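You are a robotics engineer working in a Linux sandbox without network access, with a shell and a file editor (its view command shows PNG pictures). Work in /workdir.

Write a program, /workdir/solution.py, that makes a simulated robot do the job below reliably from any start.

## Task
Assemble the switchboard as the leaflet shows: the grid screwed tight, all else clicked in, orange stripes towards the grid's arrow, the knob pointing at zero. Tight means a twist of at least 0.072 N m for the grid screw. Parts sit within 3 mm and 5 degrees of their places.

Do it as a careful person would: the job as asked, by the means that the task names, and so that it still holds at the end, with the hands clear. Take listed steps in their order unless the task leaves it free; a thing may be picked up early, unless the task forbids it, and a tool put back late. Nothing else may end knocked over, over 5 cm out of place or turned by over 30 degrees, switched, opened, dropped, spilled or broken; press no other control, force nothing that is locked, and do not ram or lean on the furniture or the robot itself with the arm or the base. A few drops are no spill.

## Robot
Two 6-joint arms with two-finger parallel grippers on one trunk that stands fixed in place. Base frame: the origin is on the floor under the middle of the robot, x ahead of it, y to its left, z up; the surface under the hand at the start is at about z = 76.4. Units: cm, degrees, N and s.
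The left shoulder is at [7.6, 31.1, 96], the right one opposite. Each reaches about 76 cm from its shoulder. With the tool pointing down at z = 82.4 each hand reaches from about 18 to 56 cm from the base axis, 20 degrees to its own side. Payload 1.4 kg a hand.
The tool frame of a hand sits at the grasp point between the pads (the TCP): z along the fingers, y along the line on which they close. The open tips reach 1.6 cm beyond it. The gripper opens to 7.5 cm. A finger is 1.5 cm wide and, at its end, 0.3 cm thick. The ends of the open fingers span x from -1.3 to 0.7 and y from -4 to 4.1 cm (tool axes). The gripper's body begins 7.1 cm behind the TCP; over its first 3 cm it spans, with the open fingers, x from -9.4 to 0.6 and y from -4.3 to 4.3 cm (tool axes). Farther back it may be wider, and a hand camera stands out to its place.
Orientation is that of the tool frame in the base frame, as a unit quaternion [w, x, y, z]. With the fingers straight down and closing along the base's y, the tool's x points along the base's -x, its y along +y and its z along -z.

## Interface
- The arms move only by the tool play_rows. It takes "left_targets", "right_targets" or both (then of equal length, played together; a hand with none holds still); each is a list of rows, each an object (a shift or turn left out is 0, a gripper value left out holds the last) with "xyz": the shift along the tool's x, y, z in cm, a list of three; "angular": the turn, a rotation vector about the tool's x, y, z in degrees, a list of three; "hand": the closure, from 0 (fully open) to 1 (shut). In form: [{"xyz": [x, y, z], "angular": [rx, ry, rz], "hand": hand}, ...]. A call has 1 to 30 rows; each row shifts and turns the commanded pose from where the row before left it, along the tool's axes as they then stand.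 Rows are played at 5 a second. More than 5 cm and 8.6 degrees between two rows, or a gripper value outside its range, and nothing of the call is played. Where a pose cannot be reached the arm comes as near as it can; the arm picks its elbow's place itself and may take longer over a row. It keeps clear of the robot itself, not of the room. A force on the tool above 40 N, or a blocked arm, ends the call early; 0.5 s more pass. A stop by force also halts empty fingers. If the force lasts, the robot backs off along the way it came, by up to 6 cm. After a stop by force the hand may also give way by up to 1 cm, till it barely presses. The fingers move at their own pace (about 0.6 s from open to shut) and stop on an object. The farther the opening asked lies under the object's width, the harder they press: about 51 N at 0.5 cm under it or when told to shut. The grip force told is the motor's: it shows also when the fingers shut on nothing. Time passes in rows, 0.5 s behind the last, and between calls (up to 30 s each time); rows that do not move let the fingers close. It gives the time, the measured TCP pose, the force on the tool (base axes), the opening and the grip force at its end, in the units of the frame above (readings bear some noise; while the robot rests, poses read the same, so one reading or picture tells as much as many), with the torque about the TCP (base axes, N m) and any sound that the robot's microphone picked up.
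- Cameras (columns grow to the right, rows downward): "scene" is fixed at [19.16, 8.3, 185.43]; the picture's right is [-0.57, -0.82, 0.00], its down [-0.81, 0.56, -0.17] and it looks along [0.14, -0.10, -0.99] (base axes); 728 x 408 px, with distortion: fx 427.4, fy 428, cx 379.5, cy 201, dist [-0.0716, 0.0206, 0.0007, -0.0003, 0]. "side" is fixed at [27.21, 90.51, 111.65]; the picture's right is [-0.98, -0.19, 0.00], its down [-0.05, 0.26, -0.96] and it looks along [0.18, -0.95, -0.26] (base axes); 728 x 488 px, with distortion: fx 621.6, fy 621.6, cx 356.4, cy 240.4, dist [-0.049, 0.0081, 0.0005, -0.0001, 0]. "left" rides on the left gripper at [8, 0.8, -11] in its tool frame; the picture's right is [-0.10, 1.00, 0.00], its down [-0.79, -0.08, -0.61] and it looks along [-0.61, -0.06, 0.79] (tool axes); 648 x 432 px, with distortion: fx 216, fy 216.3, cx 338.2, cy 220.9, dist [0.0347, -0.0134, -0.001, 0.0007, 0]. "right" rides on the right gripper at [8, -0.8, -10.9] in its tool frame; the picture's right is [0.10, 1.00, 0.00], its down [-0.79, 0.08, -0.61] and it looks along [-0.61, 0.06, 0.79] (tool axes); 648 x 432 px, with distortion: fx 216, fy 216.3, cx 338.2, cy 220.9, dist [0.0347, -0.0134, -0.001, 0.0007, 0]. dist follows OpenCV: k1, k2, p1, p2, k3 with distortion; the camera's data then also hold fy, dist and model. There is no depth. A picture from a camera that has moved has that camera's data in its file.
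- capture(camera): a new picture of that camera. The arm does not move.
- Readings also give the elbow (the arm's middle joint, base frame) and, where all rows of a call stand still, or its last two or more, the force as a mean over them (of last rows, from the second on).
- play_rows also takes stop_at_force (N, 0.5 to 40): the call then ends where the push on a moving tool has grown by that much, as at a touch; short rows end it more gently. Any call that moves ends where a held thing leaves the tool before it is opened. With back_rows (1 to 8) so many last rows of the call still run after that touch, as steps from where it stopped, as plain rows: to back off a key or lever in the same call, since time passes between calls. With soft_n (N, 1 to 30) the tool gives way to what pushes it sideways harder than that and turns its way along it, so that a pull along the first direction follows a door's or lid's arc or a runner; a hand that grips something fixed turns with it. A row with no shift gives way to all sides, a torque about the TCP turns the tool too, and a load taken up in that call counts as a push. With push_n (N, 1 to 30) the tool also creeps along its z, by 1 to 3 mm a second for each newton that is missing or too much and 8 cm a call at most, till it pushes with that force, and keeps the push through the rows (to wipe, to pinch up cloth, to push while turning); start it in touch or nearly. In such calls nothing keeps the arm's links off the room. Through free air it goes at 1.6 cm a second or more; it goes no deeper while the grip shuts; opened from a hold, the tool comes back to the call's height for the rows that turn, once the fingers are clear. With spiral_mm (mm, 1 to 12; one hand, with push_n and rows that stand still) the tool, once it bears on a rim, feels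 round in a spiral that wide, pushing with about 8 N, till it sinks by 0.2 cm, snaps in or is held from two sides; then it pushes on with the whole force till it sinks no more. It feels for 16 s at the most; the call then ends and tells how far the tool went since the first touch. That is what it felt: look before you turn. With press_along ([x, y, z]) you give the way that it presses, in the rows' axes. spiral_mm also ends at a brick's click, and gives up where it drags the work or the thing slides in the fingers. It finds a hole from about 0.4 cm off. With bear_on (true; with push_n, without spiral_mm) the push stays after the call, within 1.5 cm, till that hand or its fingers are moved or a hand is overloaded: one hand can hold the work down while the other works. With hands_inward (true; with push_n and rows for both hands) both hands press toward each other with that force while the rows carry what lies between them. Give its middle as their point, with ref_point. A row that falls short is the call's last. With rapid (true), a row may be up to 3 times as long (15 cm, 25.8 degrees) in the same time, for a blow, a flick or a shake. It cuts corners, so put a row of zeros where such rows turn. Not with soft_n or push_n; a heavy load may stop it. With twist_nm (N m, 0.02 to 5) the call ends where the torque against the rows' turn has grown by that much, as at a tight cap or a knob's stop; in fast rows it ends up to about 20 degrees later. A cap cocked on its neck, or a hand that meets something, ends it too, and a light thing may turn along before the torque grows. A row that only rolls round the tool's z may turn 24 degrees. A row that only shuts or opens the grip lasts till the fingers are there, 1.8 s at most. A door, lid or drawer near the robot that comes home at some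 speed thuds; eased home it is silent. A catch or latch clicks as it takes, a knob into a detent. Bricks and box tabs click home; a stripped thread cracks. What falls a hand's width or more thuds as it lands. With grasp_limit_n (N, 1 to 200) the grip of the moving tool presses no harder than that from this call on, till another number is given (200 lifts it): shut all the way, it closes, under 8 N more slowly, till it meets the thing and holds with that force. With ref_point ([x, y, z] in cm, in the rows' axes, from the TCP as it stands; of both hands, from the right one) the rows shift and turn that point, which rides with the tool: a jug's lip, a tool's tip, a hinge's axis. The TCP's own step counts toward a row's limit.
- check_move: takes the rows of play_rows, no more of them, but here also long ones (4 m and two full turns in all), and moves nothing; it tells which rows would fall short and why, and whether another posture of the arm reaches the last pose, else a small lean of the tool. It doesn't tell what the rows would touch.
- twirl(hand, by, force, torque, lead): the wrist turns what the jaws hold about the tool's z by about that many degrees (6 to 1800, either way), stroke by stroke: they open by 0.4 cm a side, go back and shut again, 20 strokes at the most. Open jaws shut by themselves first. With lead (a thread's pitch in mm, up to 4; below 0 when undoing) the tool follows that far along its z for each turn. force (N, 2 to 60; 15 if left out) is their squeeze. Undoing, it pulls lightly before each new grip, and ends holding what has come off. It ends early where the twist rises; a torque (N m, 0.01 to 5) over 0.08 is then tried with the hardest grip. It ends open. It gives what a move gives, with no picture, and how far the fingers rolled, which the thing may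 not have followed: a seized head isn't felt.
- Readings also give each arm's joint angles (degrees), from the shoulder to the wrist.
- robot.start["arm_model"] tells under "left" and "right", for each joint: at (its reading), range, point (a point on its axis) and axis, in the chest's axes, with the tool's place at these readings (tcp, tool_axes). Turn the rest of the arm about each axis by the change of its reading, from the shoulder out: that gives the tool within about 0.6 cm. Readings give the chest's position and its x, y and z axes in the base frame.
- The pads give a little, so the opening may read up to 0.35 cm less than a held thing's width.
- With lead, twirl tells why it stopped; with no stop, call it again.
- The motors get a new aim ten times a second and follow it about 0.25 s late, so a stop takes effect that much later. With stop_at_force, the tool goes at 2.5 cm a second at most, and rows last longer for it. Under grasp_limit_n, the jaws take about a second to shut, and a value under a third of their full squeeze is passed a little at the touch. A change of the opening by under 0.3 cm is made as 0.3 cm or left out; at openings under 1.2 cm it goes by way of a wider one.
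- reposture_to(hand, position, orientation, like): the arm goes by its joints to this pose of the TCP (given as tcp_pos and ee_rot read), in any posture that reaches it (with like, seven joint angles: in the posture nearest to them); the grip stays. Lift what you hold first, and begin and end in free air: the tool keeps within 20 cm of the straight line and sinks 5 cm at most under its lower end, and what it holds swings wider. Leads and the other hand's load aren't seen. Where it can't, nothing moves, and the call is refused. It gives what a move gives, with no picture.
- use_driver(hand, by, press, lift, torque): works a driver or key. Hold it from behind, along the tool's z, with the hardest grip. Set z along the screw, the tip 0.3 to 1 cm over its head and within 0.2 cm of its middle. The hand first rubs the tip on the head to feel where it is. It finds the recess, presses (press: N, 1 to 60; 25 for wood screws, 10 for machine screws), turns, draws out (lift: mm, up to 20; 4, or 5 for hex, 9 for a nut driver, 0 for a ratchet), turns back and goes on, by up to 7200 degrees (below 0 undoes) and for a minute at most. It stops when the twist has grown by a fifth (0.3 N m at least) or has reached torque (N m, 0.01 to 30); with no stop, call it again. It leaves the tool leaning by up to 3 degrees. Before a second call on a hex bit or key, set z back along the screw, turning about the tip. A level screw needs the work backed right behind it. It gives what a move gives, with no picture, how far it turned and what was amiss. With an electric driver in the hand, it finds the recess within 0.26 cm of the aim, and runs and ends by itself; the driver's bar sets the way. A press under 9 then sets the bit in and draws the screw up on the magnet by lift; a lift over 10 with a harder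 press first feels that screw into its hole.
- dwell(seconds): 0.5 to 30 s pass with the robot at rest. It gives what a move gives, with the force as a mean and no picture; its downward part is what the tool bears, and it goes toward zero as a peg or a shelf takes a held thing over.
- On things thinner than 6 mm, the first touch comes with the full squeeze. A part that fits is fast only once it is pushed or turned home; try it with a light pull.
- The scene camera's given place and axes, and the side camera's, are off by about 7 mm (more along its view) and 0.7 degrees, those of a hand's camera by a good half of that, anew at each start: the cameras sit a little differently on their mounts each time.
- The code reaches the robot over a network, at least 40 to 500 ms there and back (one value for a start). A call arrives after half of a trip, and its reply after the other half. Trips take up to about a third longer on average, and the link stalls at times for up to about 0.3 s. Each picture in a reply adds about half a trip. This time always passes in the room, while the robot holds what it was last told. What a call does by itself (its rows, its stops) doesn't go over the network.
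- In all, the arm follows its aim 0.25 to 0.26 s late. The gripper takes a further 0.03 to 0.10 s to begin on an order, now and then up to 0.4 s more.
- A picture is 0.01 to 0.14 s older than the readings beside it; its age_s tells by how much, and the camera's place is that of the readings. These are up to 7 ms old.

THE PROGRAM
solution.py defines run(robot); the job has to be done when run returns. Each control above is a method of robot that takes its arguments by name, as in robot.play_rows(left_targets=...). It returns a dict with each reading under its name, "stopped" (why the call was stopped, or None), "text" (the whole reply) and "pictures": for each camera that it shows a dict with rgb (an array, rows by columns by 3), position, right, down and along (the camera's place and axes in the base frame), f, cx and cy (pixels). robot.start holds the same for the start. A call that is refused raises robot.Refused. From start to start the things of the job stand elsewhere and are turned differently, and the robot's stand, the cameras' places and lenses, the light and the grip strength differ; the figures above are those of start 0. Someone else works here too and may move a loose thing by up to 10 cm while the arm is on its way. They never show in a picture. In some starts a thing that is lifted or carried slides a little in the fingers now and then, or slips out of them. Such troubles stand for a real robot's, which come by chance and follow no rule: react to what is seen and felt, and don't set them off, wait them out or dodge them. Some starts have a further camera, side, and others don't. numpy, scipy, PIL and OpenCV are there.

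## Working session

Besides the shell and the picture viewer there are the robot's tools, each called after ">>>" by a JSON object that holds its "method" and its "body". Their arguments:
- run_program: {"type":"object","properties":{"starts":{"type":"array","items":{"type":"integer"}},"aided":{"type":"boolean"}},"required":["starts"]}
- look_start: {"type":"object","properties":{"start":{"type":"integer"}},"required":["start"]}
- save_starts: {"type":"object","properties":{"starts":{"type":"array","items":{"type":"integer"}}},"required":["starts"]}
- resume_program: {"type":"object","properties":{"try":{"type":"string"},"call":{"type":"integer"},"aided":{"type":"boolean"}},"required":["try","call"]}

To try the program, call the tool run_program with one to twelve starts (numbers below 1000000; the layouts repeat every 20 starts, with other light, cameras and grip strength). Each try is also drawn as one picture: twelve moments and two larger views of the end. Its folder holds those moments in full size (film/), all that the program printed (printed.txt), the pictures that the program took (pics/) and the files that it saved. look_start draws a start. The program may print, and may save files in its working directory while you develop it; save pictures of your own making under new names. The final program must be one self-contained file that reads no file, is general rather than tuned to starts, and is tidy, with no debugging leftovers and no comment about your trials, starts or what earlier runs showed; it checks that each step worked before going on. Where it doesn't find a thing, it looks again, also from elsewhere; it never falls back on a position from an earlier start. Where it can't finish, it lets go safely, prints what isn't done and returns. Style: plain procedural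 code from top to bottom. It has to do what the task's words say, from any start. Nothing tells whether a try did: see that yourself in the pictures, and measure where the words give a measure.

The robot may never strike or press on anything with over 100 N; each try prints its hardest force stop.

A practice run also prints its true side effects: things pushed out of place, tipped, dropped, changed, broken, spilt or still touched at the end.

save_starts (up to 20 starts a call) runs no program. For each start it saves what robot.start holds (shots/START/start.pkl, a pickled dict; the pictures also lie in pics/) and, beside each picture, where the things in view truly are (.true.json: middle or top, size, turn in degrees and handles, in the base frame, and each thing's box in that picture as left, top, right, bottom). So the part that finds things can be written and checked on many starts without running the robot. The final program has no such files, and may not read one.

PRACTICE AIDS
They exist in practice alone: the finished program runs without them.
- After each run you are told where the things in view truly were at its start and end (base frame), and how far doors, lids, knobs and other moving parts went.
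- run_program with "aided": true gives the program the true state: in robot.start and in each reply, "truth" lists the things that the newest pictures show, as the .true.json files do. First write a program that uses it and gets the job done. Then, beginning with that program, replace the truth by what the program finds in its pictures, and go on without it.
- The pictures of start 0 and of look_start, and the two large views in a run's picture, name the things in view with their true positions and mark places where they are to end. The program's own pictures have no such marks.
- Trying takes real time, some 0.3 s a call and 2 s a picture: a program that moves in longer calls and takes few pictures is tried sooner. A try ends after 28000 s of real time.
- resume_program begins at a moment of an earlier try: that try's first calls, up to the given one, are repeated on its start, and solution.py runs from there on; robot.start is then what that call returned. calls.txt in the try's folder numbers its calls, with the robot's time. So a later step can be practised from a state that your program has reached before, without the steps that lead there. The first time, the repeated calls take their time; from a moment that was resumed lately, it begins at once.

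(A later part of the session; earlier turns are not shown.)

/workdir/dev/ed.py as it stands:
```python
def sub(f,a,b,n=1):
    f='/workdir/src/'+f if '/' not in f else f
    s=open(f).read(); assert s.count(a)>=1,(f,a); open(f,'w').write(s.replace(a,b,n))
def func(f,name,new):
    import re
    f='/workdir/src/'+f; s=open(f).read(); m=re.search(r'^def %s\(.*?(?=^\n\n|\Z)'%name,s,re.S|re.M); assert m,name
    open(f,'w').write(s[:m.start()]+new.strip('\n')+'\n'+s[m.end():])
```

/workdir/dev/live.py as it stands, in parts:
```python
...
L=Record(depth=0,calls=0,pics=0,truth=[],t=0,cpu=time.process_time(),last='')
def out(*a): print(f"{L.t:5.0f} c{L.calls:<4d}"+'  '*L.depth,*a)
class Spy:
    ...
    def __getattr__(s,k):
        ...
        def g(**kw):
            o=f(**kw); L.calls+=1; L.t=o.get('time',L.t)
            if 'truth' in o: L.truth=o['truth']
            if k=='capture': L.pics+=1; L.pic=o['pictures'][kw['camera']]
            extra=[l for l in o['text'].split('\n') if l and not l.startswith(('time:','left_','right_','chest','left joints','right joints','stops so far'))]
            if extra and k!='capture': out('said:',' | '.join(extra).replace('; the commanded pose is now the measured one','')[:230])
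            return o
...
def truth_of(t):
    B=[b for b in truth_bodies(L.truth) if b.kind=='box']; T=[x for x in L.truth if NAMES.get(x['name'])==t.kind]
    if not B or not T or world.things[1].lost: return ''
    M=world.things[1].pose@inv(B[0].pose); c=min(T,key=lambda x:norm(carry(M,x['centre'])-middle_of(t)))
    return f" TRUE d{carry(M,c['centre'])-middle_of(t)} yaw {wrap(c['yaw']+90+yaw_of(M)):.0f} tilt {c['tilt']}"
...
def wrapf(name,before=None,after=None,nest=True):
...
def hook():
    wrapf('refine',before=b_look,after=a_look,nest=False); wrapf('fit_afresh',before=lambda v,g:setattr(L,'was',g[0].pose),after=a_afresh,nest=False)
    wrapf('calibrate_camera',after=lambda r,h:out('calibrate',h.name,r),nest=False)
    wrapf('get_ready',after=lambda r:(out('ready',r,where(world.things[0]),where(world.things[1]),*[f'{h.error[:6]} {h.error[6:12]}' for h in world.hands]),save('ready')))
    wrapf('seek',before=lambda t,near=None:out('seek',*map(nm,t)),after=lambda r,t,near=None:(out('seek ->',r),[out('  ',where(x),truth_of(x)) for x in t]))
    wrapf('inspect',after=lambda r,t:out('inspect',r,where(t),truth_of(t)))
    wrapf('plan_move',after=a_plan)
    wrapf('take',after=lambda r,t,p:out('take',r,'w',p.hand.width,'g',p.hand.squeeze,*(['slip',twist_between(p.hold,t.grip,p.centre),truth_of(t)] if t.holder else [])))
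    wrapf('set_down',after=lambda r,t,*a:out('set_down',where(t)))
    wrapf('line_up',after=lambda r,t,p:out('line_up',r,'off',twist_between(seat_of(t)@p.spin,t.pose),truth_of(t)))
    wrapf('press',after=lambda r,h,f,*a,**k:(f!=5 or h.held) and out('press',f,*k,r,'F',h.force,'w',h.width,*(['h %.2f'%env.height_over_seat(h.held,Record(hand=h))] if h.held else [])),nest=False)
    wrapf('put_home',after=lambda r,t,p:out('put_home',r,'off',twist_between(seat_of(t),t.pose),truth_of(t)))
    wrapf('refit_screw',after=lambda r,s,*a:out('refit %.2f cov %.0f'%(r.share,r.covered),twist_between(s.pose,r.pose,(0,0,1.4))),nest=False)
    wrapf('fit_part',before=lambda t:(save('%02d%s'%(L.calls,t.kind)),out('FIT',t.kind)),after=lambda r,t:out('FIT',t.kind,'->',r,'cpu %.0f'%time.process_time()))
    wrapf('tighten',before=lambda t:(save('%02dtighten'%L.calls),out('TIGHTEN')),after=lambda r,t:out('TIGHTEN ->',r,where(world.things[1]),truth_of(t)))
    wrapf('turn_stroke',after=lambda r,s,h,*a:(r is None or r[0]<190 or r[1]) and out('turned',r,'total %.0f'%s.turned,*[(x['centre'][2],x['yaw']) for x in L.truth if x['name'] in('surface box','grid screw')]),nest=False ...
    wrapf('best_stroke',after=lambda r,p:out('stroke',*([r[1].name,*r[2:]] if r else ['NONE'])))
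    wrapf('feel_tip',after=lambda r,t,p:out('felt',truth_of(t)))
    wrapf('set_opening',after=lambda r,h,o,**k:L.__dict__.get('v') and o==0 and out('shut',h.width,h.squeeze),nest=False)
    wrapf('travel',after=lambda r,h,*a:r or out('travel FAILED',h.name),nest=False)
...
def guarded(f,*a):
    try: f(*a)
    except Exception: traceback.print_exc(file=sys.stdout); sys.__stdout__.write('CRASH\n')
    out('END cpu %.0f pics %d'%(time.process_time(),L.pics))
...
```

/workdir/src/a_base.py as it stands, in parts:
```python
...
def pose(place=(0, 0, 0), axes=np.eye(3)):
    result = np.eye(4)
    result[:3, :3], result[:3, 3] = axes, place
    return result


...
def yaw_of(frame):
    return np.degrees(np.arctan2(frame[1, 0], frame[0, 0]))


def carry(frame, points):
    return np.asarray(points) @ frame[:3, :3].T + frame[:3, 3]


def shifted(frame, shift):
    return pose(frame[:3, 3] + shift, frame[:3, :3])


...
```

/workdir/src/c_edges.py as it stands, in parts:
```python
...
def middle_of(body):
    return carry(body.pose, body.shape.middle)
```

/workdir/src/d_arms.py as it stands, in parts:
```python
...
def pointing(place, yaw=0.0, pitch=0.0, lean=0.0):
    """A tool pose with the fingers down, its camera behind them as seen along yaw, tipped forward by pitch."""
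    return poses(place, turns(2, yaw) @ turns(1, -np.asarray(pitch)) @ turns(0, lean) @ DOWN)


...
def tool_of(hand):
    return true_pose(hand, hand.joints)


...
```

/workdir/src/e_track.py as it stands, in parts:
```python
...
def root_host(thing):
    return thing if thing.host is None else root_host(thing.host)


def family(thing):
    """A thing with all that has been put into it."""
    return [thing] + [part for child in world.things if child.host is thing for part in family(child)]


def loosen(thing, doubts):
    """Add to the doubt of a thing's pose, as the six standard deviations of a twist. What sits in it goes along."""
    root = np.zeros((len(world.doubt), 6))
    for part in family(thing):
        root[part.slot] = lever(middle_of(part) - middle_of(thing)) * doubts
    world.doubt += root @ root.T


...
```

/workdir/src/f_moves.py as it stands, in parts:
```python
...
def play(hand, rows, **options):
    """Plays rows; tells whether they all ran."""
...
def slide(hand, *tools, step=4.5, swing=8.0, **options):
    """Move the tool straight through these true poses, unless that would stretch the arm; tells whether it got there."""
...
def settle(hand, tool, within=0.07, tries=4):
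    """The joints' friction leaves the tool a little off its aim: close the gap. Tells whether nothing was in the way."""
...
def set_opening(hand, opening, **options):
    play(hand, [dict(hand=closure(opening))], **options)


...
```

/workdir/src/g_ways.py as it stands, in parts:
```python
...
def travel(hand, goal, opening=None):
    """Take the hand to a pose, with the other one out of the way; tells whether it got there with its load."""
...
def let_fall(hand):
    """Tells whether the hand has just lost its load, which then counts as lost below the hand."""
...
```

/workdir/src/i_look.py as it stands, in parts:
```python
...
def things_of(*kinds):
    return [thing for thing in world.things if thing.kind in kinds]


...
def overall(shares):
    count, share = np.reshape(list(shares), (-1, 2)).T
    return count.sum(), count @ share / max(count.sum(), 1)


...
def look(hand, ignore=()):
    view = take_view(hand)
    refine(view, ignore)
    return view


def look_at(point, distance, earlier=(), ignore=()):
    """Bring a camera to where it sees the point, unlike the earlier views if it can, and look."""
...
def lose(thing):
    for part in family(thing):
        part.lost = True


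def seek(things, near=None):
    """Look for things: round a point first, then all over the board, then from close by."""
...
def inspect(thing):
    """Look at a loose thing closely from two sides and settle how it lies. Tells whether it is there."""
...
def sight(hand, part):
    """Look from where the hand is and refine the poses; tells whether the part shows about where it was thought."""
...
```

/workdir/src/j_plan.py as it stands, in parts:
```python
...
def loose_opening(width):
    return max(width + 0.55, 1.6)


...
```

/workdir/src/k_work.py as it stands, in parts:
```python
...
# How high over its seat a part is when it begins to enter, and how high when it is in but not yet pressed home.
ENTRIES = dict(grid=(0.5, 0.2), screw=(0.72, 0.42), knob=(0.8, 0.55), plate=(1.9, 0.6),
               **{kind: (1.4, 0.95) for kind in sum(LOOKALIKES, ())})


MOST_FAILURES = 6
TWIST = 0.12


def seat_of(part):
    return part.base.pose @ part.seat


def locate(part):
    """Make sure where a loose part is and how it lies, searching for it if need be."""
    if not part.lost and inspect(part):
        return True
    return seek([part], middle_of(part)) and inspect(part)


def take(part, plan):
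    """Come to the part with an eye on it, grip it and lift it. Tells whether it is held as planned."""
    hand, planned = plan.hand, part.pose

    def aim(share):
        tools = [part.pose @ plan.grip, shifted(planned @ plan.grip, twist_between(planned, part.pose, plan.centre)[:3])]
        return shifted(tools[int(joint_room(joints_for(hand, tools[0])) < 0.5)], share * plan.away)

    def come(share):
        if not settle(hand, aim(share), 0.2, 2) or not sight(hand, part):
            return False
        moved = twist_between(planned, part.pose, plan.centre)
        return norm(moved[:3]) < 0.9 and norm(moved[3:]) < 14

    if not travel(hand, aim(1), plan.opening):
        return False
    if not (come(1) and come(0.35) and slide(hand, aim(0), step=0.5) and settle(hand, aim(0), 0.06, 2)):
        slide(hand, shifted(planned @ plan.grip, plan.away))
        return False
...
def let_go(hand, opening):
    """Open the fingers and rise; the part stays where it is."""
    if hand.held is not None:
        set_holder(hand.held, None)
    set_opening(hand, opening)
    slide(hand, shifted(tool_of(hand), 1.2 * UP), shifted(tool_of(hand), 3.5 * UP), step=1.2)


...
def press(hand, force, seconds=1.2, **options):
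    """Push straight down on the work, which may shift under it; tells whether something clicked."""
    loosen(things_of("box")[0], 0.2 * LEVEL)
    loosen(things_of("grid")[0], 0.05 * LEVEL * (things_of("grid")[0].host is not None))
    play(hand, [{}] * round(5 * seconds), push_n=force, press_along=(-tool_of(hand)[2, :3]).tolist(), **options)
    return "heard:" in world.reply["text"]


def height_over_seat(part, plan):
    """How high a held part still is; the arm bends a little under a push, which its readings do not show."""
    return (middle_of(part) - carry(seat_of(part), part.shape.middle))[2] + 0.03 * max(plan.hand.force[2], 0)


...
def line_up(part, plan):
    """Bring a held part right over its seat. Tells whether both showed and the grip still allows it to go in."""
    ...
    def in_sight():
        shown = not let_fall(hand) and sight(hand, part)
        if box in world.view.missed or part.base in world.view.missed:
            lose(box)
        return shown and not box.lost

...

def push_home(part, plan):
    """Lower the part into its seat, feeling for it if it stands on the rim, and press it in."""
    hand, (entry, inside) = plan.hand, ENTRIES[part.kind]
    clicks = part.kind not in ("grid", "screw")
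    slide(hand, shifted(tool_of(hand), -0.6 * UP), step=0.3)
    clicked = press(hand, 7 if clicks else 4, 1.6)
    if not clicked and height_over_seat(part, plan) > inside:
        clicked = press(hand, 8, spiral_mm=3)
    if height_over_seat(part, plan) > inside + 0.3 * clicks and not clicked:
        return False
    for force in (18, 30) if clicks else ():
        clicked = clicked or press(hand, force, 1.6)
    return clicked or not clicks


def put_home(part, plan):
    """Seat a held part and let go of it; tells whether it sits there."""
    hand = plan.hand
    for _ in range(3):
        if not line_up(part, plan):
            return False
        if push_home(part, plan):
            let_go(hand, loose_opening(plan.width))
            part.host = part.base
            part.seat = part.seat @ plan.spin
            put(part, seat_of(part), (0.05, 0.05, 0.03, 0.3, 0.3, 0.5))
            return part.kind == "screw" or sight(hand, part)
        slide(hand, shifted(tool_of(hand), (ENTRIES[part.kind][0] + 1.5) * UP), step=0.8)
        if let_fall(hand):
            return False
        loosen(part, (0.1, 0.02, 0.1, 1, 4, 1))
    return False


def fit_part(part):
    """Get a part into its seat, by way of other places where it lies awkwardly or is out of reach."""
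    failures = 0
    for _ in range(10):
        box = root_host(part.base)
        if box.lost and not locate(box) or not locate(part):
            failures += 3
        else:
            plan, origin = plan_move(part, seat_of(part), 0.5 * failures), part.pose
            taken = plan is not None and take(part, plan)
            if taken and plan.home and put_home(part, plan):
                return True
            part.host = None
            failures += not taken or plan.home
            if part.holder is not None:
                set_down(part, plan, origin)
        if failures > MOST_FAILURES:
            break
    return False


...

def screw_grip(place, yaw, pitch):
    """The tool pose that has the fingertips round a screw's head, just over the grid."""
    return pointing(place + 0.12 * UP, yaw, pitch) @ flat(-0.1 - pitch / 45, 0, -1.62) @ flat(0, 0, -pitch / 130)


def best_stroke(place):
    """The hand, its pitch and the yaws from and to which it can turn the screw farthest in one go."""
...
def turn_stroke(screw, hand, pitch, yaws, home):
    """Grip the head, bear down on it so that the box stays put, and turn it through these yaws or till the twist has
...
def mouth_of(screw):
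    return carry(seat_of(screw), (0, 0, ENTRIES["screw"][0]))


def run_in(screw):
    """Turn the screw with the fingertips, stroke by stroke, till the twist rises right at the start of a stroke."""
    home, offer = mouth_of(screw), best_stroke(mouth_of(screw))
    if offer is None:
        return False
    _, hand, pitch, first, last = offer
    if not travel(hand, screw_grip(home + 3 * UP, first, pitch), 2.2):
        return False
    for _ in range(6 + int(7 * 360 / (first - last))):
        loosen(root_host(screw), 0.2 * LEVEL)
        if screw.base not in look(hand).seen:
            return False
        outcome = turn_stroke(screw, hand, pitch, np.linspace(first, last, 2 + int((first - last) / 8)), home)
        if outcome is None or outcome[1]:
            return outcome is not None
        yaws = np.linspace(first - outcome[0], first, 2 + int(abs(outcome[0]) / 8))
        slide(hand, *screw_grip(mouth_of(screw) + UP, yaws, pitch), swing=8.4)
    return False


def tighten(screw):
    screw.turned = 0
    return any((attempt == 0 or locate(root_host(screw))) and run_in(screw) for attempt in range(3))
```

```bash
cd /workdir/dev && python - <<'E'
from ed import *
sub('k_work.py','MOST_FAILURES = 6\nTWIST = 0.12\n','MOST_FAILURES = 6\n')
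sub('k_work.py','''def screw_grip(place, yaw, pitch):''','''# Kinds of stroke: degrees a row, degrees in all, newtons of bearing down, and the twist (N m) that ends it.
RUNNING, FIRM, PROOF = (8, 360, 5, 0.12), (2.5, 45, 9, 0.17), (2.5, 25, 9, 0.12)


def screw_grip(place, yaw, pitch):''')
sub('k_work.py','pointing(place + 0.12 * UP, yaw, pitch)','pointing(place + 0.05 * UP, yaw, pitch)')
func('k_work.py','turn_stroke','''def turn_stroke(screw, hand, pitch, first, last, stroke, home):
    """Grip the head, bear down on it so that the box stays put, and turn it; then let go and turn back.
    Tells whether the twist rose as far as the stroke asks, or None if the head was not there."""
    step, reach, force, twist = stroke
    yaws = np.arange(first, max(last, first - reach) - 0.01, -step)
    for depth in (0, 0.15):
        settle(hand, screw_grip(mouth_of(screw) - depth * UP, first, pitch), 0.07, 3)
        set_opening(hand, 0, grasp_limit_n=200)
        if 0.5 < hand.width < 1.1:
            break
        set_opening(hand, 2.2)
    stiff, turned = None, 0
    if hand.width < 1.1:
        press(hand, force, 0.6)
        start, mouth = tool_of(hand), mouth_of(screw)
        tools = screw_grip(np.linspace(mouth, home if stroke is RUNNING else mouth, len(yaws)), yaws, pitch)
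        tools[:, 2, 3] = start[2, 3]
        slide(hand, *tools[1:], swing=8.4, push_n=force, press_along=(-start[2, :3]).tolist(), twist_nm=twist)
        stiff, turned = "torque grew" in world.stop, (yaw_of(start) - yaw_of(tool_of(hand)) + 20) % 360 - 20
        screw.turned += turned
        set_opening(hand, 2.2)
    yaws = np.linspace(first - turned, first, 2 + int(abs(turned) / 8))
    slide(hand, shifted(tool_of(hand), UP), *screw_grip(mouth_of(screw) + UP, yaws, pitch)[1:], swing=8.4)
    return stiff
''')
func('k_work.py','run_in','''def run_in(screw):
    """Turn the screw with the fingertips till it seats, pull it up firmly, and prove that it then resists."""
    home, offer, stroke = mouth_of(screw), best_stroke(mouth_of(screw)), RUNNING
    if offer is None:
        return False
    _, hand, pitch, first, last = offer
    if not travel(hand, screw_grip(home + 3 * UP, first, pitch), 2.2):
        return False
    for _ in range(9 + int(7 * 360 / (first - last))):
        loosen(root_host(screw), 0.2 * LEVEL)
        stiff = turn_stroke(screw, hand, pitch, first, last, stroke, home) if screw.base in look(hand).seen else None
        if stiff is None or stiff and stroke is PROOF:
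            return bool(stiff)
        stroke = PROOF if stroke is FIRM else FIRM if stiff and screw.turned > 4.5 * 360 else RUNNING
    return False
''')
func('k_work.py','push_home','''def lower_in(part, plan):
    """Lower the part into its seat, feeling for it if it stands on the rim; tells whether it has entered."""
    hand, (entry, inside) = plan.hand, ENTRIES[part.kind]
    slide(hand, shifted(tool_of(hand), -0.6 * UP), step=0.3)
    press(hand, 4, 1.6)
    if height_over_seat(part, plan) > inside:
        press(hand, 8, spiral_mm=3)
    return height_over_seat(part, plan) < inside


def click_in(part, hand):
    """Press on a part that stands in its seat with the fingertips, ever harder, till it clicks or is felt to be home."""
    axes, opening = tool_of(hand)[:3, :3], 1.4 * (part.kind == "regulator")
    tip = axes @ (0.08 + np.clip(-8 * axes[2, 0], -0.52, 0.52), 0, 1.62)
    set_opening(hand, opening, grasp_limit_n=200)
    for aside in (0, 0.5, -0.5):
        top = carry(seat_of(part), (aside, 0, TOPS[part.kind]))
        above = pose(top - tip + (ENTRIES[part.kind][1] + 0.2) * UP, axes)
        slide(hand, shifted(above, UP), above, step=1.5)
        settle(hand, above, 0.1, 2)
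        clicked = press(hand, 5, 1.6) or press(hand, 12, 1.6) or press(hand, 20, 1.6) or press(hand, 30, 1.6)
        for _ in range(8):
            if not clicked and hand.force[2] < 36:
                play(hand, [dict(xyz=(-0.1 * axes[2]).tolist())] + [{}] * 2)
                clicked = "heard:" in world.reply["text"]
        press(hand, 4)
        height = (tool_of(hand)[:3, 3] + tip - top)[2]
        slide(hand, shifted(tool_of(hand), 1.2 * UP), shifted(tool_of(hand), 3 * UP), step=1.2)
        if abs(height) < (0.45 if clicked else 0.15):
            return True
    return False
''')
func('k_work.py','put_home','''def put_home(part, plan):
    """Seat a held part and let go of it; tells whether it sits there."""
    hand = plan.hand
    for _ in range(3):
        if not line_up(part, plan):
            return False
        if lower_in(part, plan):
            let_go(hand, loose_opening(plan.width))
            part.host, part.seat = part.base, part.seat @ plan.spin
            put(part, seat_of(part), (0.05, 0.05, 0.03, 0.3, 0.3, 0.5))
            if part.kind in TOPS and not click_in(part, hand):
                return False
            set_opening(hand, 5)
            return part.kind == "screw" or sight(hand, part)
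        slide(hand, shifted(tool_of(hand), (ENTRIES[part.kind][0] + 1.5) * UP), step=0.8)
        if let_fall(hand):
            return False
        loosen(part, (0.1, 0.02, 0.1, 1, 4, 1))
    return False
''')
sub('k_work.py','''knob=(0.8, 0.55), plate=(1.9, 0.6),
               **{kind: (1.4, 0.95) for kind in sum(LOOKALIKES, ())})

''','''knob=(0.8, 0.6), plate=(1.9, 0.9),
               **{kind: (1.4, 1.12) for kind in sum(LOOKALIKES, ())})

# How high over its underside a part is where it is pressed to click it in.
TOPS = dict(rocker=3.0, indicator=3.1, fuse=3.2, socket=2.7, regulator=2.7, knob=1.4, plate=2.62)
''')
sub('/workdir/dev/live.py',"(r is None or r[0]<190 or r[1]) and out('turned',r,","(r is not False or a[3] is not env.RUNNING) and out('turned',a[3],r,")
sub('/workdir/dev/live.py',"(f!=5 or h.held) and out('press',f,*k,r,'F',h.force,'w',h.width,*(['h %.2f'%env.height_over_seat(h.held,Record(hand=h))] if h.held else []))","(h.held or not 0.5<h.width<1.1) and out('press',f,*k,r,'F',h.force.round(),'h %.2f'%env.height_over_seat(h.held,Record(hand=h)) if h.held else 'z %.2f'%tool_of(h)[2,3])")
sub('/workdir/dev/live.py',"    wrapf('best_stroke'","    wrapf('click_in',after=lambda r,t,h:out('click_in',r,truth_of(t)))\n    wrapf('best_stroke'")
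sub('/workdir/dev/live.py',"*([r[1].name,*r[2:]] if r","*([r[1].name,*np.round(r[2:])] if r")
E
cat > /workdir/solution.py <<'E'
import sys; sys.path.insert(0,'/workdir/dev')
from live import *
def go(spy):
    for s in things_of('screw')[::-1]:
        s.turned=2000; out(env.run_in(s))
    parts=things_of('rocker'); parts.sort(key=lambda p:-p.seat[1,3])
    for p in parts+[things_of(k)[0] for k in('fuse','indicator','socket','regulator','knob','plate')]:
        if not env.fit_part(p): break
def run(robot): guarded(go,start(robot,'/workdir/runs/026_start3/tight.state'))
E
```

```text
(no output)
```

>>> {"method": "resume_program", "body": {"try": "runs/026_start3", "call": 482, "aided": true}}

```text
start 3: the program ran to its end; ended at 1763 s after 470 calls; force stops 0; side effects: none; picture: runs/030_start3/film.png
truly, at the start (base frame, cm): surface box middle [39.5, 2.0, 79.1], turned -90.0 degrees; module grid middle [53.0, 26.5, 78.8], turned -90.0 degrees; grid screw middle [58.5, -2.8, 78.1], turned -90.0 degrees; grid screw middle [62.7, -11.0, 77.2], turned -62.0 degrees; rocker switch module middle [38.0, 17.0, 79.0], turned -90.0 degrees; rocker switch module middle [38.0, 22.8, 79.0], turned -90.0 degrees; rocker switch module middle [38.0, 28.6, 79.0], turned -90.0 degrees; rocker switch module middle [38.0, 34.4, 79.0], turned -90.0 degrees; red indicator module middle [26.5, -14.4, 78.2], turned 180.0 degrees; black fuse module middle [31.3, -21.6, 78.5], turned 144.0 degrees; three-pin module middle [32.6, -29.6, 78.7], turned -84.0 degrees; fan regulator module middle [39.5, -25.4, 79.1], turned -95.0 degrees; regulator knob middle [39.8, -18.9, 78.1], turned -14.0 degrees; face plate middle [53.5, -23.5, 78.7], turned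 -90.0 degrees; switchboard kit board middle [45.0, 2.0, 77.2], turned -90.0 degrees; cross screwdriver middle [52.5, 1.9, 78.8], turned -90.0 degrees
truly, at the end (base frame, cm): surface box middle [39.7, 4.0, 79.1], turned -89.0 degrees; module grid middle [39.8, 4.1, 81.1], turned -89.0 degrees; grid screw middle [39.8, -3.8, 80.5], turned -132.0 degrees; rocker switch module middle [43.6, 9.3, 81.2], turned -89.0 degrees; rocker switch module middle [43.7, 6.7, 81.2], turned -89.0 degrees; rocker switch module middle [43.7, 4.1, 81.2], turned -89.0 degrees; rocker switch module middle [43.7, 1.5, 81.2], turned -90.0 degrees; red indicator module middle [43.7, -1.1, 81.0], turned 91.0 degrees; black fuse module middle [35.9, 4.0, 81.1], turned 91.0 degrees; three-pin module middle [35.8, 7.9, 80.9], turned -89.0 degrees; fan regulator module middle [34.4, -13.9, 79.1], turned -30.0 degrees; regulator knob middle [39.8, -18.9, 78.1], turned -14.0 degrees; face plate middle [53.5, -23.5, 78.7], turned -90.0 degrees; switchboard kit board middle [45.0, 2.0, 77.2], turned -90.0 degrees; cross screwdriver middle [52.5, 2.0, 78.8], turned -89.0 degrees; switchboard leaflet middle [74.0, 2.0, 89.7], turned -90.0 degrees
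truly, parts that move: right tool box catch turns from 0 (shut) to 100 (open) degrees: 0 at the start, 0 to 0 on the way, 0 at the end
```

```bash
cd /workdir && ./lg 030 | grep -v -e 'state' -e 'FIT rocker$' | cut -d' ' -f3- | cut -c1-150
```

```text
c482 stroke left 7.0 65.0 -155.0
c490 said: stopped in row 4 (left hand): the torque grew by the amount asked
c492 turned (8, 360, 5, 0.12) True total 2021 (79.1, -87.0) (80.5, -120.0) (80.5, 127.0)
c499 turned (2.5, 45, 9, 0.17) False total 2065 (79.1, -87.0) (80.5, -130.0) (80.5, 127.0)
c505 said: stopped in row 3 (left hand): the torque grew by the amount asked
c507 turned (2.5, 25, 9, 0.12) True total 2067 (79.1, -87.0) (80.5, -130.0) (80.5, 127.0)
c507 True
c507 stroke left 7.0 81.0 -139.0
c513 said: stopped in row 3 (left hand): the torque grew by the amount asked
c515 turned (8, 360, 5, 0.12) True total 2006 (79.1, -89.0) (80.5, -132.0) (80.5, 125.0)
c523 turned (2.5, 45, 9, 0.17) False total 2050 (79.1, -90.0) (80.5, -133.0) (80.5, 109.0)
c528 said: stopped in row 3 (left hand): the torque grew by the amount asked
c530 turned (2.5, 25, 9, 0.12) True total 2051 (79.1, -90.0) (80.5, -133.0) (80.5, 109.0)
c530 True
c534 inspect True rocker[37.0, 17.4, 79.0] yaw 0 tilt 0 TRUE d[-0.08 -0.01 0.11] yaw 1 tilt 0
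c534 plan left HOME cost 0.6 tilt 6 hold 6 w4.6 open 6.2 pad [0.1 1.08] away [0. 0. 3.5]
c544 take True w 4.5 g 50.9 slip [-0.15 0.01 -0.06 0.06 -0.22 -0.09] TRUE d[-0.15 -0.02 0.04] yaw 1 tilt 0
c554 line_up True off [-0.03 0.01 1.78 -0.18 -0.13 0.08] TRUE d[-0.04 0.09 -0.03] yaw 1 tilt 0
c556 press 4 False F [-0. -0. 3.] h 0.90
c563 press 5 False F [0. -1. 4.] z 85.21
c564 press 12 False F [-0. -1. 10.] z 84.72
c565 press 20 False F [-1. -3. 18.] z 84.23
c566 said: heard: snap
c566 press 30 True F [-3. -4. 27.] z 83.62
c567 press 4 False F [-1. -2. 12.] z 84.27
c568 click_in True TRUE d[0.02 0. 0.05] yaw 1 tilt 0
c570 put_home True off [0.03 -0.01 -0. -0.04 0.01 -0.04] TRUE d[-0.01 0.02 0.05] yaw 1 tilt 0
c570 FIT rocker -> True cpu 11
c574 inspect True rocker[37.0, 23.2, 79.0] yaw 0 tilt 1 TRUE d[-0.07 0.04 0.07] yaw 0 tilt 0
c574 plan left HOME cost 0.6 tilt 5 hold 6 w4.6 open 6.2 pad [0.1 1.08] away [0. 0. 3.5]
c585 take True w 4.52 g 51.2 slip [-0.1 0.01 0.02 -0.04 -0.24 0.15] TRUE d[-0.08 0.05 -0.02] yaw 0 tilt 0
c602 line_up True off [0.01 0.08 1.84 0.15 0.1 0.03] TRUE d[0.01 0.03 -0.] yaw 1 tilt 1
c604 press 4 False F [-0. 0. 3.] h 1.05
c611 press 5 False F [1. -2. 5.] z 85.35
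c612 press 12 False F [-0. -2. 10.] z 84.82
c613 press 20 False F [-1. -4. 19.] z 84.42
c614 said: heard: snap
c614 press 30 True F [-3. -5. 27.] z 83.72
c615 press 4 False F [-2. -2. 11.] z 84.29
c616 click_in True TRUE d[0.02 0.1 0.04] yaw 2 tilt 0
c618 put_home True off [0.02 -0. -0. -0. -0. -0.01] TRUE d[-0. 0.11 0.05] yaw 2 tilt 0
c618 FIT rocker -> True cpu 18
c622 inspect True rocker[37.0, 29.0, 79.0] yaw 0 tilt 0 TRUE d[-0.18 0.01 0.04] yaw 1 tilt 0
c622 plan left HOME cost 0.7 tilt 6 hold 6 w4.6 open 6.2 pad [0.1 1.08] away [0. 0. 3.5]
c633 take True w 4.52 g 51.1 slip [-0.04 0.01 0.08 -0.03 -0.22 0.11] TRUE d[-0.2 -0.01 0.] yaw 1 tilt 0
c644 line_up True off [0. -0.03 1.88 -0.32 -0.09 -0.03] TRUE d[0.03 0.13 -0.03] yaw 1 tilt 1
c646 press 4 False F [1. -1. 3.] h 1.01
c653 press 5 False F [1. -1. 4.] z 85.28
c654 press 12 False F [-0. -2. 10.] z 84.74
c655 said: heard: snap
c655 press 20 True F [-2. -3. 17.] z 84.10
c656 press 4 False F [-2. -1. 7.] z 84.26
c657 click_in True TRUE d[0.03 -0.07 0.05] yaw 1 tilt 0
c659 put_home True off [0.02 -0. -0. -0.01 -0. 0.02] TRUE d[0. -0.07 0.05] yaw 1 tilt 0
c659 FIT rocker -> True cpu 23
c661 afresh indicator [-0.11 -0.26 0.01 0.02 0.02 0.7] 63/0.75
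c663 inspect True rocker[36.9, 34.8, 79.0] yaw 0 tilt 2 TRUE d[0.25 -0.06 0.07] yaw -0 tilt 0
c663 plan left HOME cost 0.9 tilt 2 hold 0 w4.6 open 6.2 pad [0.1 1.08] away [0. 0. 3.5]
c673 take True w 4.5 g 50.7 slip [-0.09 0. 0.06 -0.12 -0.49 0.04] TRUE d[0.27 0.01 0.07] yaw -0 tilt 0
c684 line_up True off [-0.05 0.02 1.83 -0.11 0.07 0.] TRUE d[0.03 0.02 0.02] yaw -0 tilt 1
c686 press 4 False F [-1. -0. 4.] h 1.34
c687 said: the left tool went since the first touch: [0.13, -0.18, -0.79] | stopped in row 6 (left hand): it sank and bears again, or is held from two
c687 press 8 spiral_mm False F [0. -1. 8.] h 0.73
c693 press 5 False F [1. -1. 3.] z 84.93
c694 press 12 False F [0. -2. 11.] z 84.71
c695 said: heard: snap
c695 press 20 True F [-1. -2. 17.] z 84.05
c696 press 4 False F [-2. 1. 7.] z 84.24
c697 click_in True TRUE d[-0.02 0.03 0.06] yaw -0 tilt 0
c699 put_home True off [0.01 -0. -0. 0. -0.01 -0.11] TRUE d[-0.04 0.04 0.05] yaw -0 tilt 0
c699 FIT rocker -> True cpu 32
c699 FIT fuse
c704 inspect True fuse[30.5, -21.3, 78.8] yaw 54 tilt 89 TRUE d[-0.2 0.07 -0.12] yaw -126 tilt 90
c704 plan right stage cost 5.3 tilt 23 hold 66 w4.6 open 5.5 pad [0.1 1.08] away [0. 0. 3.5] rest [33.11 21. 77.29] 0
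c715 afresh fuse [0.24 -0.18 -0.08 0.84 1. 0.01] 72/0.65
c715 . p148 r fus:72/0.7 soc:35/0.0 MISSED socket
c715 take True w 4.5 g 51.2 slip [-0.63 -0.01 -0.04 -0.08 0.48 -0.05] TRUE d[-0.13 0.05 -0.05] yaw -108 tilt 87
c717 . p149 r roc:74/0.4 fus:52/0.6
c722 set_down fuse[33.1, 21.0, 78.9] yaw 132 tilt 0
c727 inspect True fuse[33.1, 21.1, 79.0] yaw -55 tilt 0 TRUE d[0.06 0.09 -0.03] yaw -55 tilt 0
c727 plan left HOME cost 0.6 tilt 6 hold 6 w4.6 open 6.2 pad [0.1 1.08] away [0. 0. 3.5]
c738 take True w 4.5 g 50.9 slip [0.09 -0. -0.02 -0.08 -0.54 0.04] TRUE d[0.11 0. 0.03] yaw -55 tilt 0
c745 . p156 l fus:79/0.5
c753 line_up True off [0.04 0.03 1.89 -0.22 0.02 0.04] TRUE d[-0.01 0.04 0.] yaw -179 tilt 1
c755 press 4 False F [-0. -0. 3.] h 0.99
c762 press 5 False F [-0. -0. 4.] z 85.39
c763 press 12 False F [-0. -2. 10.] z 84.89
c764 said: heard: snap
c764 press 20 True F [-1. -3. 17.] z 84.22
c765 press 4 False F [-1. -1. 8.] z 84.47
c766 click_in True TRUE d[0.02 -0.04 -0.01] yaw -179 tilt 0
c768 put_home True off [0. 0.01 -0. -0.02 0.01 0.05] TRUE d[0.02 -0.04 -0.] yaw -179 tilt 0
c768 FIT fuse -> True cpu 49
c768 FIT indicator
c771 afresh socket [-0.28 -0.28 0. 0.01 -0.01 -2.66] 56/0.95
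c773 inspect True indicator[25.4, -14.1, 78.3] yaw -30 tilt 86 TRUE d[-0.15 0.08 -0.03] yaw -90 tilt 83
c773 plan left stage cost 6.5 tilt 34 hold 54 w4.6 open 5.5 pad [-0.6 0.98] away [0. 0. 3.5] rest [33.11 21. 77.3] 0
c779 take False w 5.51 g 0.0
c784 . p164 r roc:41/0.2 MISSED rocker
c784 inspect True indicator[25.4, -14.2, 78.2] yaw 150 tilt 83 TRUE d[-0.16 0.1 0.02] yaw -90 tilt 83
c784 plan left stage cost 6.8 tilt 37 hold 48 w4.6 open 6.2 pad [0.4 1.22] away [0. 0. 3.5] rest [33.11 21. 77.3] 0
c796 afresh indicator [-0.16 -0.28 -0.03 1. -0.86 0.33] 45/0.69
c796 take True w 4.54 g 50.9 slip [-0.19 -0. 0.2 -0.22 1.46 0.09] TRUE d[-0.03 0.3 0.11] yaw -90 tilt 83
c799 . p168 l ind:67/1.0 fus:42/0.1 MISSED fuse
c803 set_down indicator[33.1, 21.0, 78.8] yaw -0 tilt 0
c807 inspect True indicator[33.1, 21.2, 79.0] yaw -0 tilt 0 TRUE d[0.07 -0.01 -0.09] yaw 180 tilt 0
c807 plan left HOME cost 1.0 tilt 6 hold 6 w4.6 open 6.2 pad [0.1 1.08] away [0. 0. 3.5]
c817 take True w 4.5 g 51.4 slip [-0.08 0. -0.01 -0.05 -0.54 -0.06] TRUE d[0.08 0.03 0.07] yaw 180 tilt 0
c824 . p175 l ind:70/0.7 fus:105/0.4
c824 line_up True off [-0.02 0.04 1.7 -0.2 0.15 0.01] TRUE d[-0.04 0.09 0.04] yaw 180 tilt 2
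c826 press 4 False F [-0. -1. 3.] h 0.93
c831 press 5 False F [0. -0. 4.] z 85.31
c832 press 12 False F [1. -1. 10.] z 84.75
c833 press 20 False F [-1. -1. 17.] z 84.25
c834 said: heard: snap
c834 press 30 True F [-2. -0. 26.] z 83.65
c835 press 4 False F [-2. 0. 12.] z 84.25
c836 click_in True TRUE d[0.03 -0.07 -0.06] yaw -179 tilt 0
c838 put_home True off [0.02 -0.02 -0. 0.04 0.01 -0.01] TRUE d[0.01 -0.05 -0.06] yaw -179 tilt 0
c838 FIT indicator -> True cpu 64
c838 FIT socket
c843 inspect True socket[31.6, -29.5, 78.9] yaw 4 tilt 1 TRUE d[-0.14 0. -0.02] yaw 4 tilt 0
c843 plan right HOME cost 1.1 tilt 7 hold 6 w4.6 open 6.2 pad [0.1 1.08] away [0. 0. 3.5]
c855 take True w 4.5 g 50.5 slip [-0.09 0.01 -0.02 0.02 -0.24 -0.03] TRUE d[-0.14 -0.06 0.01] yaw 4 tilt 0
c857 . p182 r fus:65/0.2 soc:94/0.6 MISSED fuse
c862 . p183 r fus:62/0.1 soc:85/0.9 MISSED fuse
c866 . p184 r fus:64/0.2 soc:85/0.9 MISSED fuse
c870 . p185 r fus:63/0.1 soc:83/0.9 MISSED fuse
c870 line_up True off [-0.02 0.01 1.68 0.12 0.04 -0.13] TRUE d[0.01 -0.02 0.05] yaw 1 tilt 1
c872 press 4 False F [0. 0. 1.] h 0.13
c878 press 5 False F [1. 1. 2.] z 84.20
c879 press 12 False F [0. 1. 11.] z 84.05
c880 said: heard: snap
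c880 press 20 True F [-1. 0. 18.] z 83.82
c881 press 4 False F [-2. -1. 8.] z 84.04
c882 click_in True TRUE d[-0.01 -0.02 0.04] yaw 1 tilt 0
c884 . p186 r fus:57/0.1 MISSED fuse
c884 put_home True off [-0.02 0.04 0. -0.11 -0.03 0.04] TRUE d[-0. -0.07 0.04] yaw 1 tilt 0
c884 FIT socket -> True cpu 75
c884 FIT regulator
c888 . p188 r gri:39/0.4 MISSED grid
c888 inspect True regulator[38.8, -25.0, 79.2] yaw -4 tilt 1 TRUE d[-0.27 -0.16 0.16] yaw -5 tilt 0
c888 plan right HOME cost 0.8 tilt 6 hold 6 w4.6 open 6.2 pad [0.1 1.08] away [0. 0. 3.5]
c892 afresh knob [-0. -0. 0. 0.01 -0.03 8.68] 105/0.78
c898 take True w 4.52 g 51.2 slip [-0.02 -0. -0.04 -0.03 -0.36 -0.01] TRUE d[-0.26 -0.17 0.14] yaw -5 tilt 0
c905 . p193 r gri:91/0.2 reg:112/0.8 MISSED grid
c905 line_up False off [0.05 -0.09 1.82 0.36 -0.22 -0.23] 
c905 put_home False off [0.05 -0.09 1.82 0.36 -0.22 -0.23] 
c911 set_down regulator[33.9, -13.5, 79.2] yaw -144 tilt 0
c911 seek box
c915 seek -> True
c915 box[38.8, 4.3, 79.2] yaw 1 tilt 0 TRUE d[0. 0. 0.] yaw 1 tilt 0
c919 inspect True box[40.4, 2.8, 79.1] yaw 91 tilt 0 TRUE d[0. 0. -0.] yaw 91 tilt 0
c921 . p199 r box:232/0.0 gri:184/0.0 ind:46/0.0 fus:82/0.0 soc:99/0.0 MISSED box grid indicator fuse socket
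c923 . p200 r box:194/0.0 gri:124/0.0 fus:107/0.0 soc:142/0.0 MISSED box grid fuse socket
c923 inspect True regulator[33.7, -13.5, 79.3] yaw -144 tilt 2 TRUE d[24.67 11.11 -0.24] yaw -54 tilt 0
c923 plan right HOME cost 1.6 tilt 7 hold 6 w4.6 open 6.2 pad [0.1 1.08] away [0. 0. 3.5]
c926 . p201 r box:218/0.0 gri:140/0.0 ind:60/0.0 fus:42/0.0 soc:32/0.0 MISSED box grid indicator fuse socket
c929 . p202 r box:163/0.0 gri:133/0.0 roc:31/0.0 roc:30/0.0 roc:35/0.0 ind:59/0.0 fus:47/0.0 MISSED box grid rocker rocker rocker indicator fuse
c935 . p203 r box:221/0.0 gri:144/0.0 ind:58/0.0 fus:40/0.0 soc:58/0.0 reg:107/0.9 MISSED box grid indicator fuse socket
c935 take True w 4.5 g 50.9 slip [0.09 0.01 -0.04 0.06 -0.42 0.06] TRUE d[24.74 10.81 -0.11] yaw -54 tilt 0
c937 . p204 r box:157/0.0 gri:108/0.0 roc:53/0.0 roc:70/0.0 roc:33/0.0 roc:81/0.0 ind:50/0.0 soc:100/0.0 reg:111/0.7 MISSED box grid rocker rocker roc
c937 line_up False off [-0.14 0.04 4.43 -0.21 -0.55 0.58] 
c937 put_home False off [-0.14 0.04 4.43 -0.21 -0.55 0.58] 
c944 set_down regulator[33.9, -13.5, 79.2] yaw 60 tilt 0
c944 seek box
c948 seek -> True
c948 box[38.8, 4.3, 79.2] yaw 1 tilt 0 TRUE d[0. 0. 0.] yaw 1 tilt 0
c952 afresh knob [-0.04 -0.03 0.01 0.02 -0.08 -13.91] 86/0.71
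c952 inspect False box[38.8, 4.3, 79.2] yaw 1 tilt 0 TRUE d[0. 0. 0.] yaw 1 tilt 0
c952 FIT regulator -> False cpu 116
c952 END cpu 116 pics 209
```

```bash
cd /workdir && cat dev/pk.py && cd dev && S=1 C=2 python pk.py 030 3 186 193 && cd .. && ./fn offers_at search worth scenery
```

```text
# pk.py RUN START n n n  : tile logged looks with overlays (env S scale, C columns, CROP x0,y0,x1,y1, RAW=1)
from env import *
d=glob.glob(f'/workdir/runs/{sys.argv[1]}*start{sys.argv[2]}')[0]; ims=[]; s=float(os.environ.get('S',1))
for n in sys.argv[3:]:
    v=load_pk(f'{d}/p{int(n):03d}.pk'); hb=[Record(shape=PALM,pose=v.d["tool"])]+[Record(shape=f,pose=v.d['tool']@flat(0,sd*v.d['width']/2,0)) for f,sd in zip(FINGERS,(1,-1))]
    im=draw(v,[] if os.environ.get('RAW') else v.bodies,hb,s) if not os.environ.get('RAW') else cv2.resize((255*(np.clip(v.rgb[...,::-1],0,255)/255)**.75).astype('u1'),None,fx=s,fy=s,interpolation=cv2.INTER_CUBIC)
    if os.environ.get('CROP'): a,b,c,e=(int(int(x)*s) for x in os.environ['CROP'].split(',')); im=im[b:e,a:c]
    ims.append(label(im,n))
tile(ims,int(os.environ.get('C',2)))
def offers_at(seed, wanted, evidences, bodies):
    """The best pose near the seed for each of the wanted kinds, from the pictures that show the most there."""
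    probe = Record(shape=SHAPES["knob"], pose=pose(seed))
    near = [each for each in evidences if in_picture(each.view, carry(inv(each.view.pose), seed), -20)]
    near = sorted(near, key=lambda each: -np.count_nonzero(each.gains[0].ravel()[covered_by(probe, each)[0]]))[:3]
    height_at = relief([body for body in bodies if body is not SHELF], seed,
                       2 + 1.8 * max(body.shape.radius for body in wanted), 0.2)
    if near and wanted[0].kind == "screw":
        offers = [screw_at(seed, near, height_at)]
        return [offer for offer in offers if convincing(offer)]
    offers = [offer for body in {body.kind: body for body in wanted}.values() if near
              for offer in best_poses(body, seed, near, height_at) if offer.total > 0.2 * offer.covered]
    least = 0.5 * max((offer.total for offer in offers), default=0)
    offers = [turned_right(offer, near, bodies) for offer in offers if offer.total > least]
    return [offer for offer in offers if convincing(offer)]

def search(wanted, evidences, bodies, seeds):
    """Where the wanted bodies lie, as pairs of a body and its find, shared out so as to have the most support."""
    sites = []
    for seed in seeds:
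        for offer in offers_at(seed, wanted, evidences, bodies):
            same = [site for site in sites if norm(middle_of(site[0]) - middle_of(offer)) < max(0.75 * offer.shape.radius, 1)]
            same[0].append(offer) if same else sites.append([offer])
        if sum(max(offer.share for offer in site) > 0.7 for site in sites) >= len(wanted):
            break
    best = [[max((offer for offer in site if offer.kind == body.kind), key=worth, default=None) for site in sites]
            for body in wanted]
    table = np.array([[worth(offer) for offer in row] for row in best]).reshape(len(wanted), -1)
    return [(wanted[a], best[a][b]) for a, b in zip(*linear_sum_assignment(-table)) if best[a][b] is not None]

def worth(offer):
    return 0 if offer is None else offer.total * offer.share

def scenery(but=()):
    """All that is known to lie or stand about."""
    things = [thing for thing in world.things if not thing.lost and thing not in but]
    return things + [TABLE, SHELF] + [Record(shape=SURROUNDINGS, pose=board.pose) for board in world.things[:1]]
```

View /workdir/v/t.png

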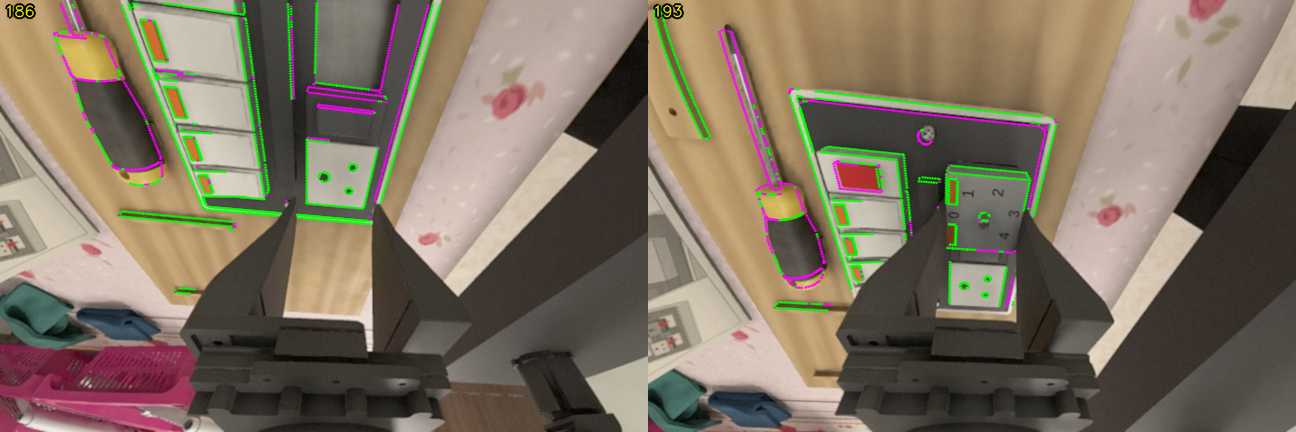

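```bash
cd /workdir/dev && python - <<'E'
from ed import *
func('k_work.py','locate','''def locate(part):
    """Make sure where a loose part is and how it lies, searching for it if need be."""
    if not part.lost and inspect(part):
        return True
    return seek([part], middle_of(part)) and inspect(part)


def box_share(view):
    """How many edge points of the box and its contents the picture should show, and the share of them that it does."""
    return overall(view.shares[part] for part in family(things_of("box")[0]) if part in view.shares)


def box_shows(view):
    count, share = box_share(view)
    return count >= 30 and share > 0.42


def find_box():
    box = things_of("box")[0]
    for _ in range(2):
        if seek([box], middle_of(box)) and box_shows(look_at(middle_of(box), 24)):
            return True
    lose(box)
    return False
''')
sub('k_work.py','''        if box in world.view.missed or part.base in world.view.missed:
''','''        if box_share(world.view)[0] >= 30 and not box_shows(world.view):
''')
sub('k_work.py','if screw.base in look(hand).seen else None','if box_shows(look(hand)) else None')
sub('k_work.py','(attempt == 0 or locate(root_host(screw)))','(attempt == 0 or find_box())')
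sub('k_work.py','''        box = root_host(part.base)
        if box.lost and not locate(box) or not locate(part):''','''        if part.base.lost and not find_box() or not locate(part):''')
sub('k_work.py','''            if part.kind in TOPS and not click_in(part, hand):
                return False
            set_opening(hand, 5)
            return part.kind == "screw" or sight(hand, part)
''','''            return click_in(part, hand) if part.kind in TOPS else part.kind == "screw" or sight(hand, part)
''')
sub('k_work.py','press(hand, 5, 1.6) or press(hand, 12, 1.6) or press(hand, 20, 1.6) or press(hand, 30, 1.6)','press(hand, 8, 1.6) or press(hand, 19, 1.6) or press(hand, 30, 1.6)')
sub('/workdir/dev/live.py',"(h.held or not 0.5<h.width<1.1) and out('press'","(h.held or (not 0.5<h.width<1.1 and (r or f in(4,30) or L.__dict__.get('v')))) and out('press'")
sub('/workdir/dev/live.py',"extra=[l for l in o['text'].split('\\n') if l and not l.startswith((","extra=[l for l in o['text'].split('\\n') if l and l!='heard: snap' and 'torque grew' not in l and not l.startswith((")
E
cat > /workdir/solution.py <<'E'
import sys; sys.path.insert(0,'/workdir/dev')
from live import *
def go(spy):
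    L.v=1
    for p in [things_of(k)[0] for k in('regulator','knob','plate')]:
        if not env.fit_part(p): break
def run(robot): guarded(go,start(robot,'/workdir/runs/030_start3/884regulator.state'))
E
cd /workdir; sed -i 's/| cut -c1-${W:-220}/| grep -v "== state" | cut -d" " -f3- | cut -c1-${W:-160}/' lg
```

```text
(no output)
```

>>> {"method": "resume_program", "body": {"try": "runs/030_start3", "call": 884, "aided": true}}

```text
start 3: the program ran to its end; ended at 1850 s after 138 calls; force stops 0; side effects: none; picture: runs/031_start3/film.png
truly, at the start (base frame, cm): surface box middle [39.5, 2.0, 79.1], turned -90.0 degrees; module grid middle [53.0, 26.5, 78.8], turned -90.0 degrees; grid screw middle [58.5, -2.8, 78.1], turned -90.0 degrees; grid screw middle [62.7, -11.0, 77.2], turned -62.0 degrees; rocker switch module middle [38.0, 17.0, 79.0], turned -90.0 degrees; rocker switch module middle [38.0, 22.8, 79.0], turned -90.0 degrees; rocker switch module middle [38.0, 28.6, 79.0], turned -90.0 degrees; rocker switch module middle [38.0, 34.4, 79.0], turned -90.0 degrees; red indicator module middle [26.5, -14.4, 78.2], turned 180.0 degrees; black fuse module middle [31.3, -21.6, 78.5], turned 144.0 degrees; three-pin module middle [32.6, -29.6, 78.7], turned -84.0 degrees; fan regulator module middle [39.5, -25.4, 79.1], turned -95.0 degrees; regulator knob middle [39.8, -18.9, 78.1], turned -14.0 degrees; face plate middle [53.5, -23.5, 78.7], turned -90.0 degrees; switchboard kit board middle [45.0, 2.0, 77.2], turned -90.0 degrees; cross screwdriver middle [52.5, 1.9, 78.8], turned -90.0 degrees
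truly, at the end (base frame, cm): surface box middle [39.3, 5.5, 79.1], turned -90.0 degrees; module grid middle [39.3, 5.6, 81.1], turned -90.0 degrees; grid screw middle [39.2, -2.3, 80.5], turned -133.0 degrees; rocker switch module middle [43.3, 10.8, 81.2], turned -90.0 degrees; rocker switch module middle [43.3, 8.2, 81.2], turned -90.0 degrees; rocker switch module middle [43.3, 5.6, 81.2], turned -90.0 degrees; rocker switch module middle [43.3, 3.0, 81.2], turned -90.0 degrees; red indicator module middle [43.2, 0.4, 81.0], turned 90.0 degrees; black fuse module middle [35.5, 5.6, 81.1], turned 90.0 degrees; three-pin module middle [35.4, 9.5, 80.9], turned -90.0 degrees; fan regulator module middle [35.4, 1.7, 81.4], turned 90.0 degrees; regulator knob middle [35.4, 1.7, 83.1], turned -87.0 degrees; face plate middle [39.3, 5.6, 81.8], turned -90.0 degrees; switchboard kit board middle [45.0, 2.1, 77.2], turned -90.0 degrees; cross screwdriver middle [52.5, 2.0, 78.8], turned -89.0 degrees; switchboard leaflet middle [74.0, 2.0, 89.7], turned -90.0 degrees
truly, parts that move: right tool box catch turns from 0 (shut) to 100 (open) degrees: 0 at the start, 0 to 0 on the way, 0 at the end
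```

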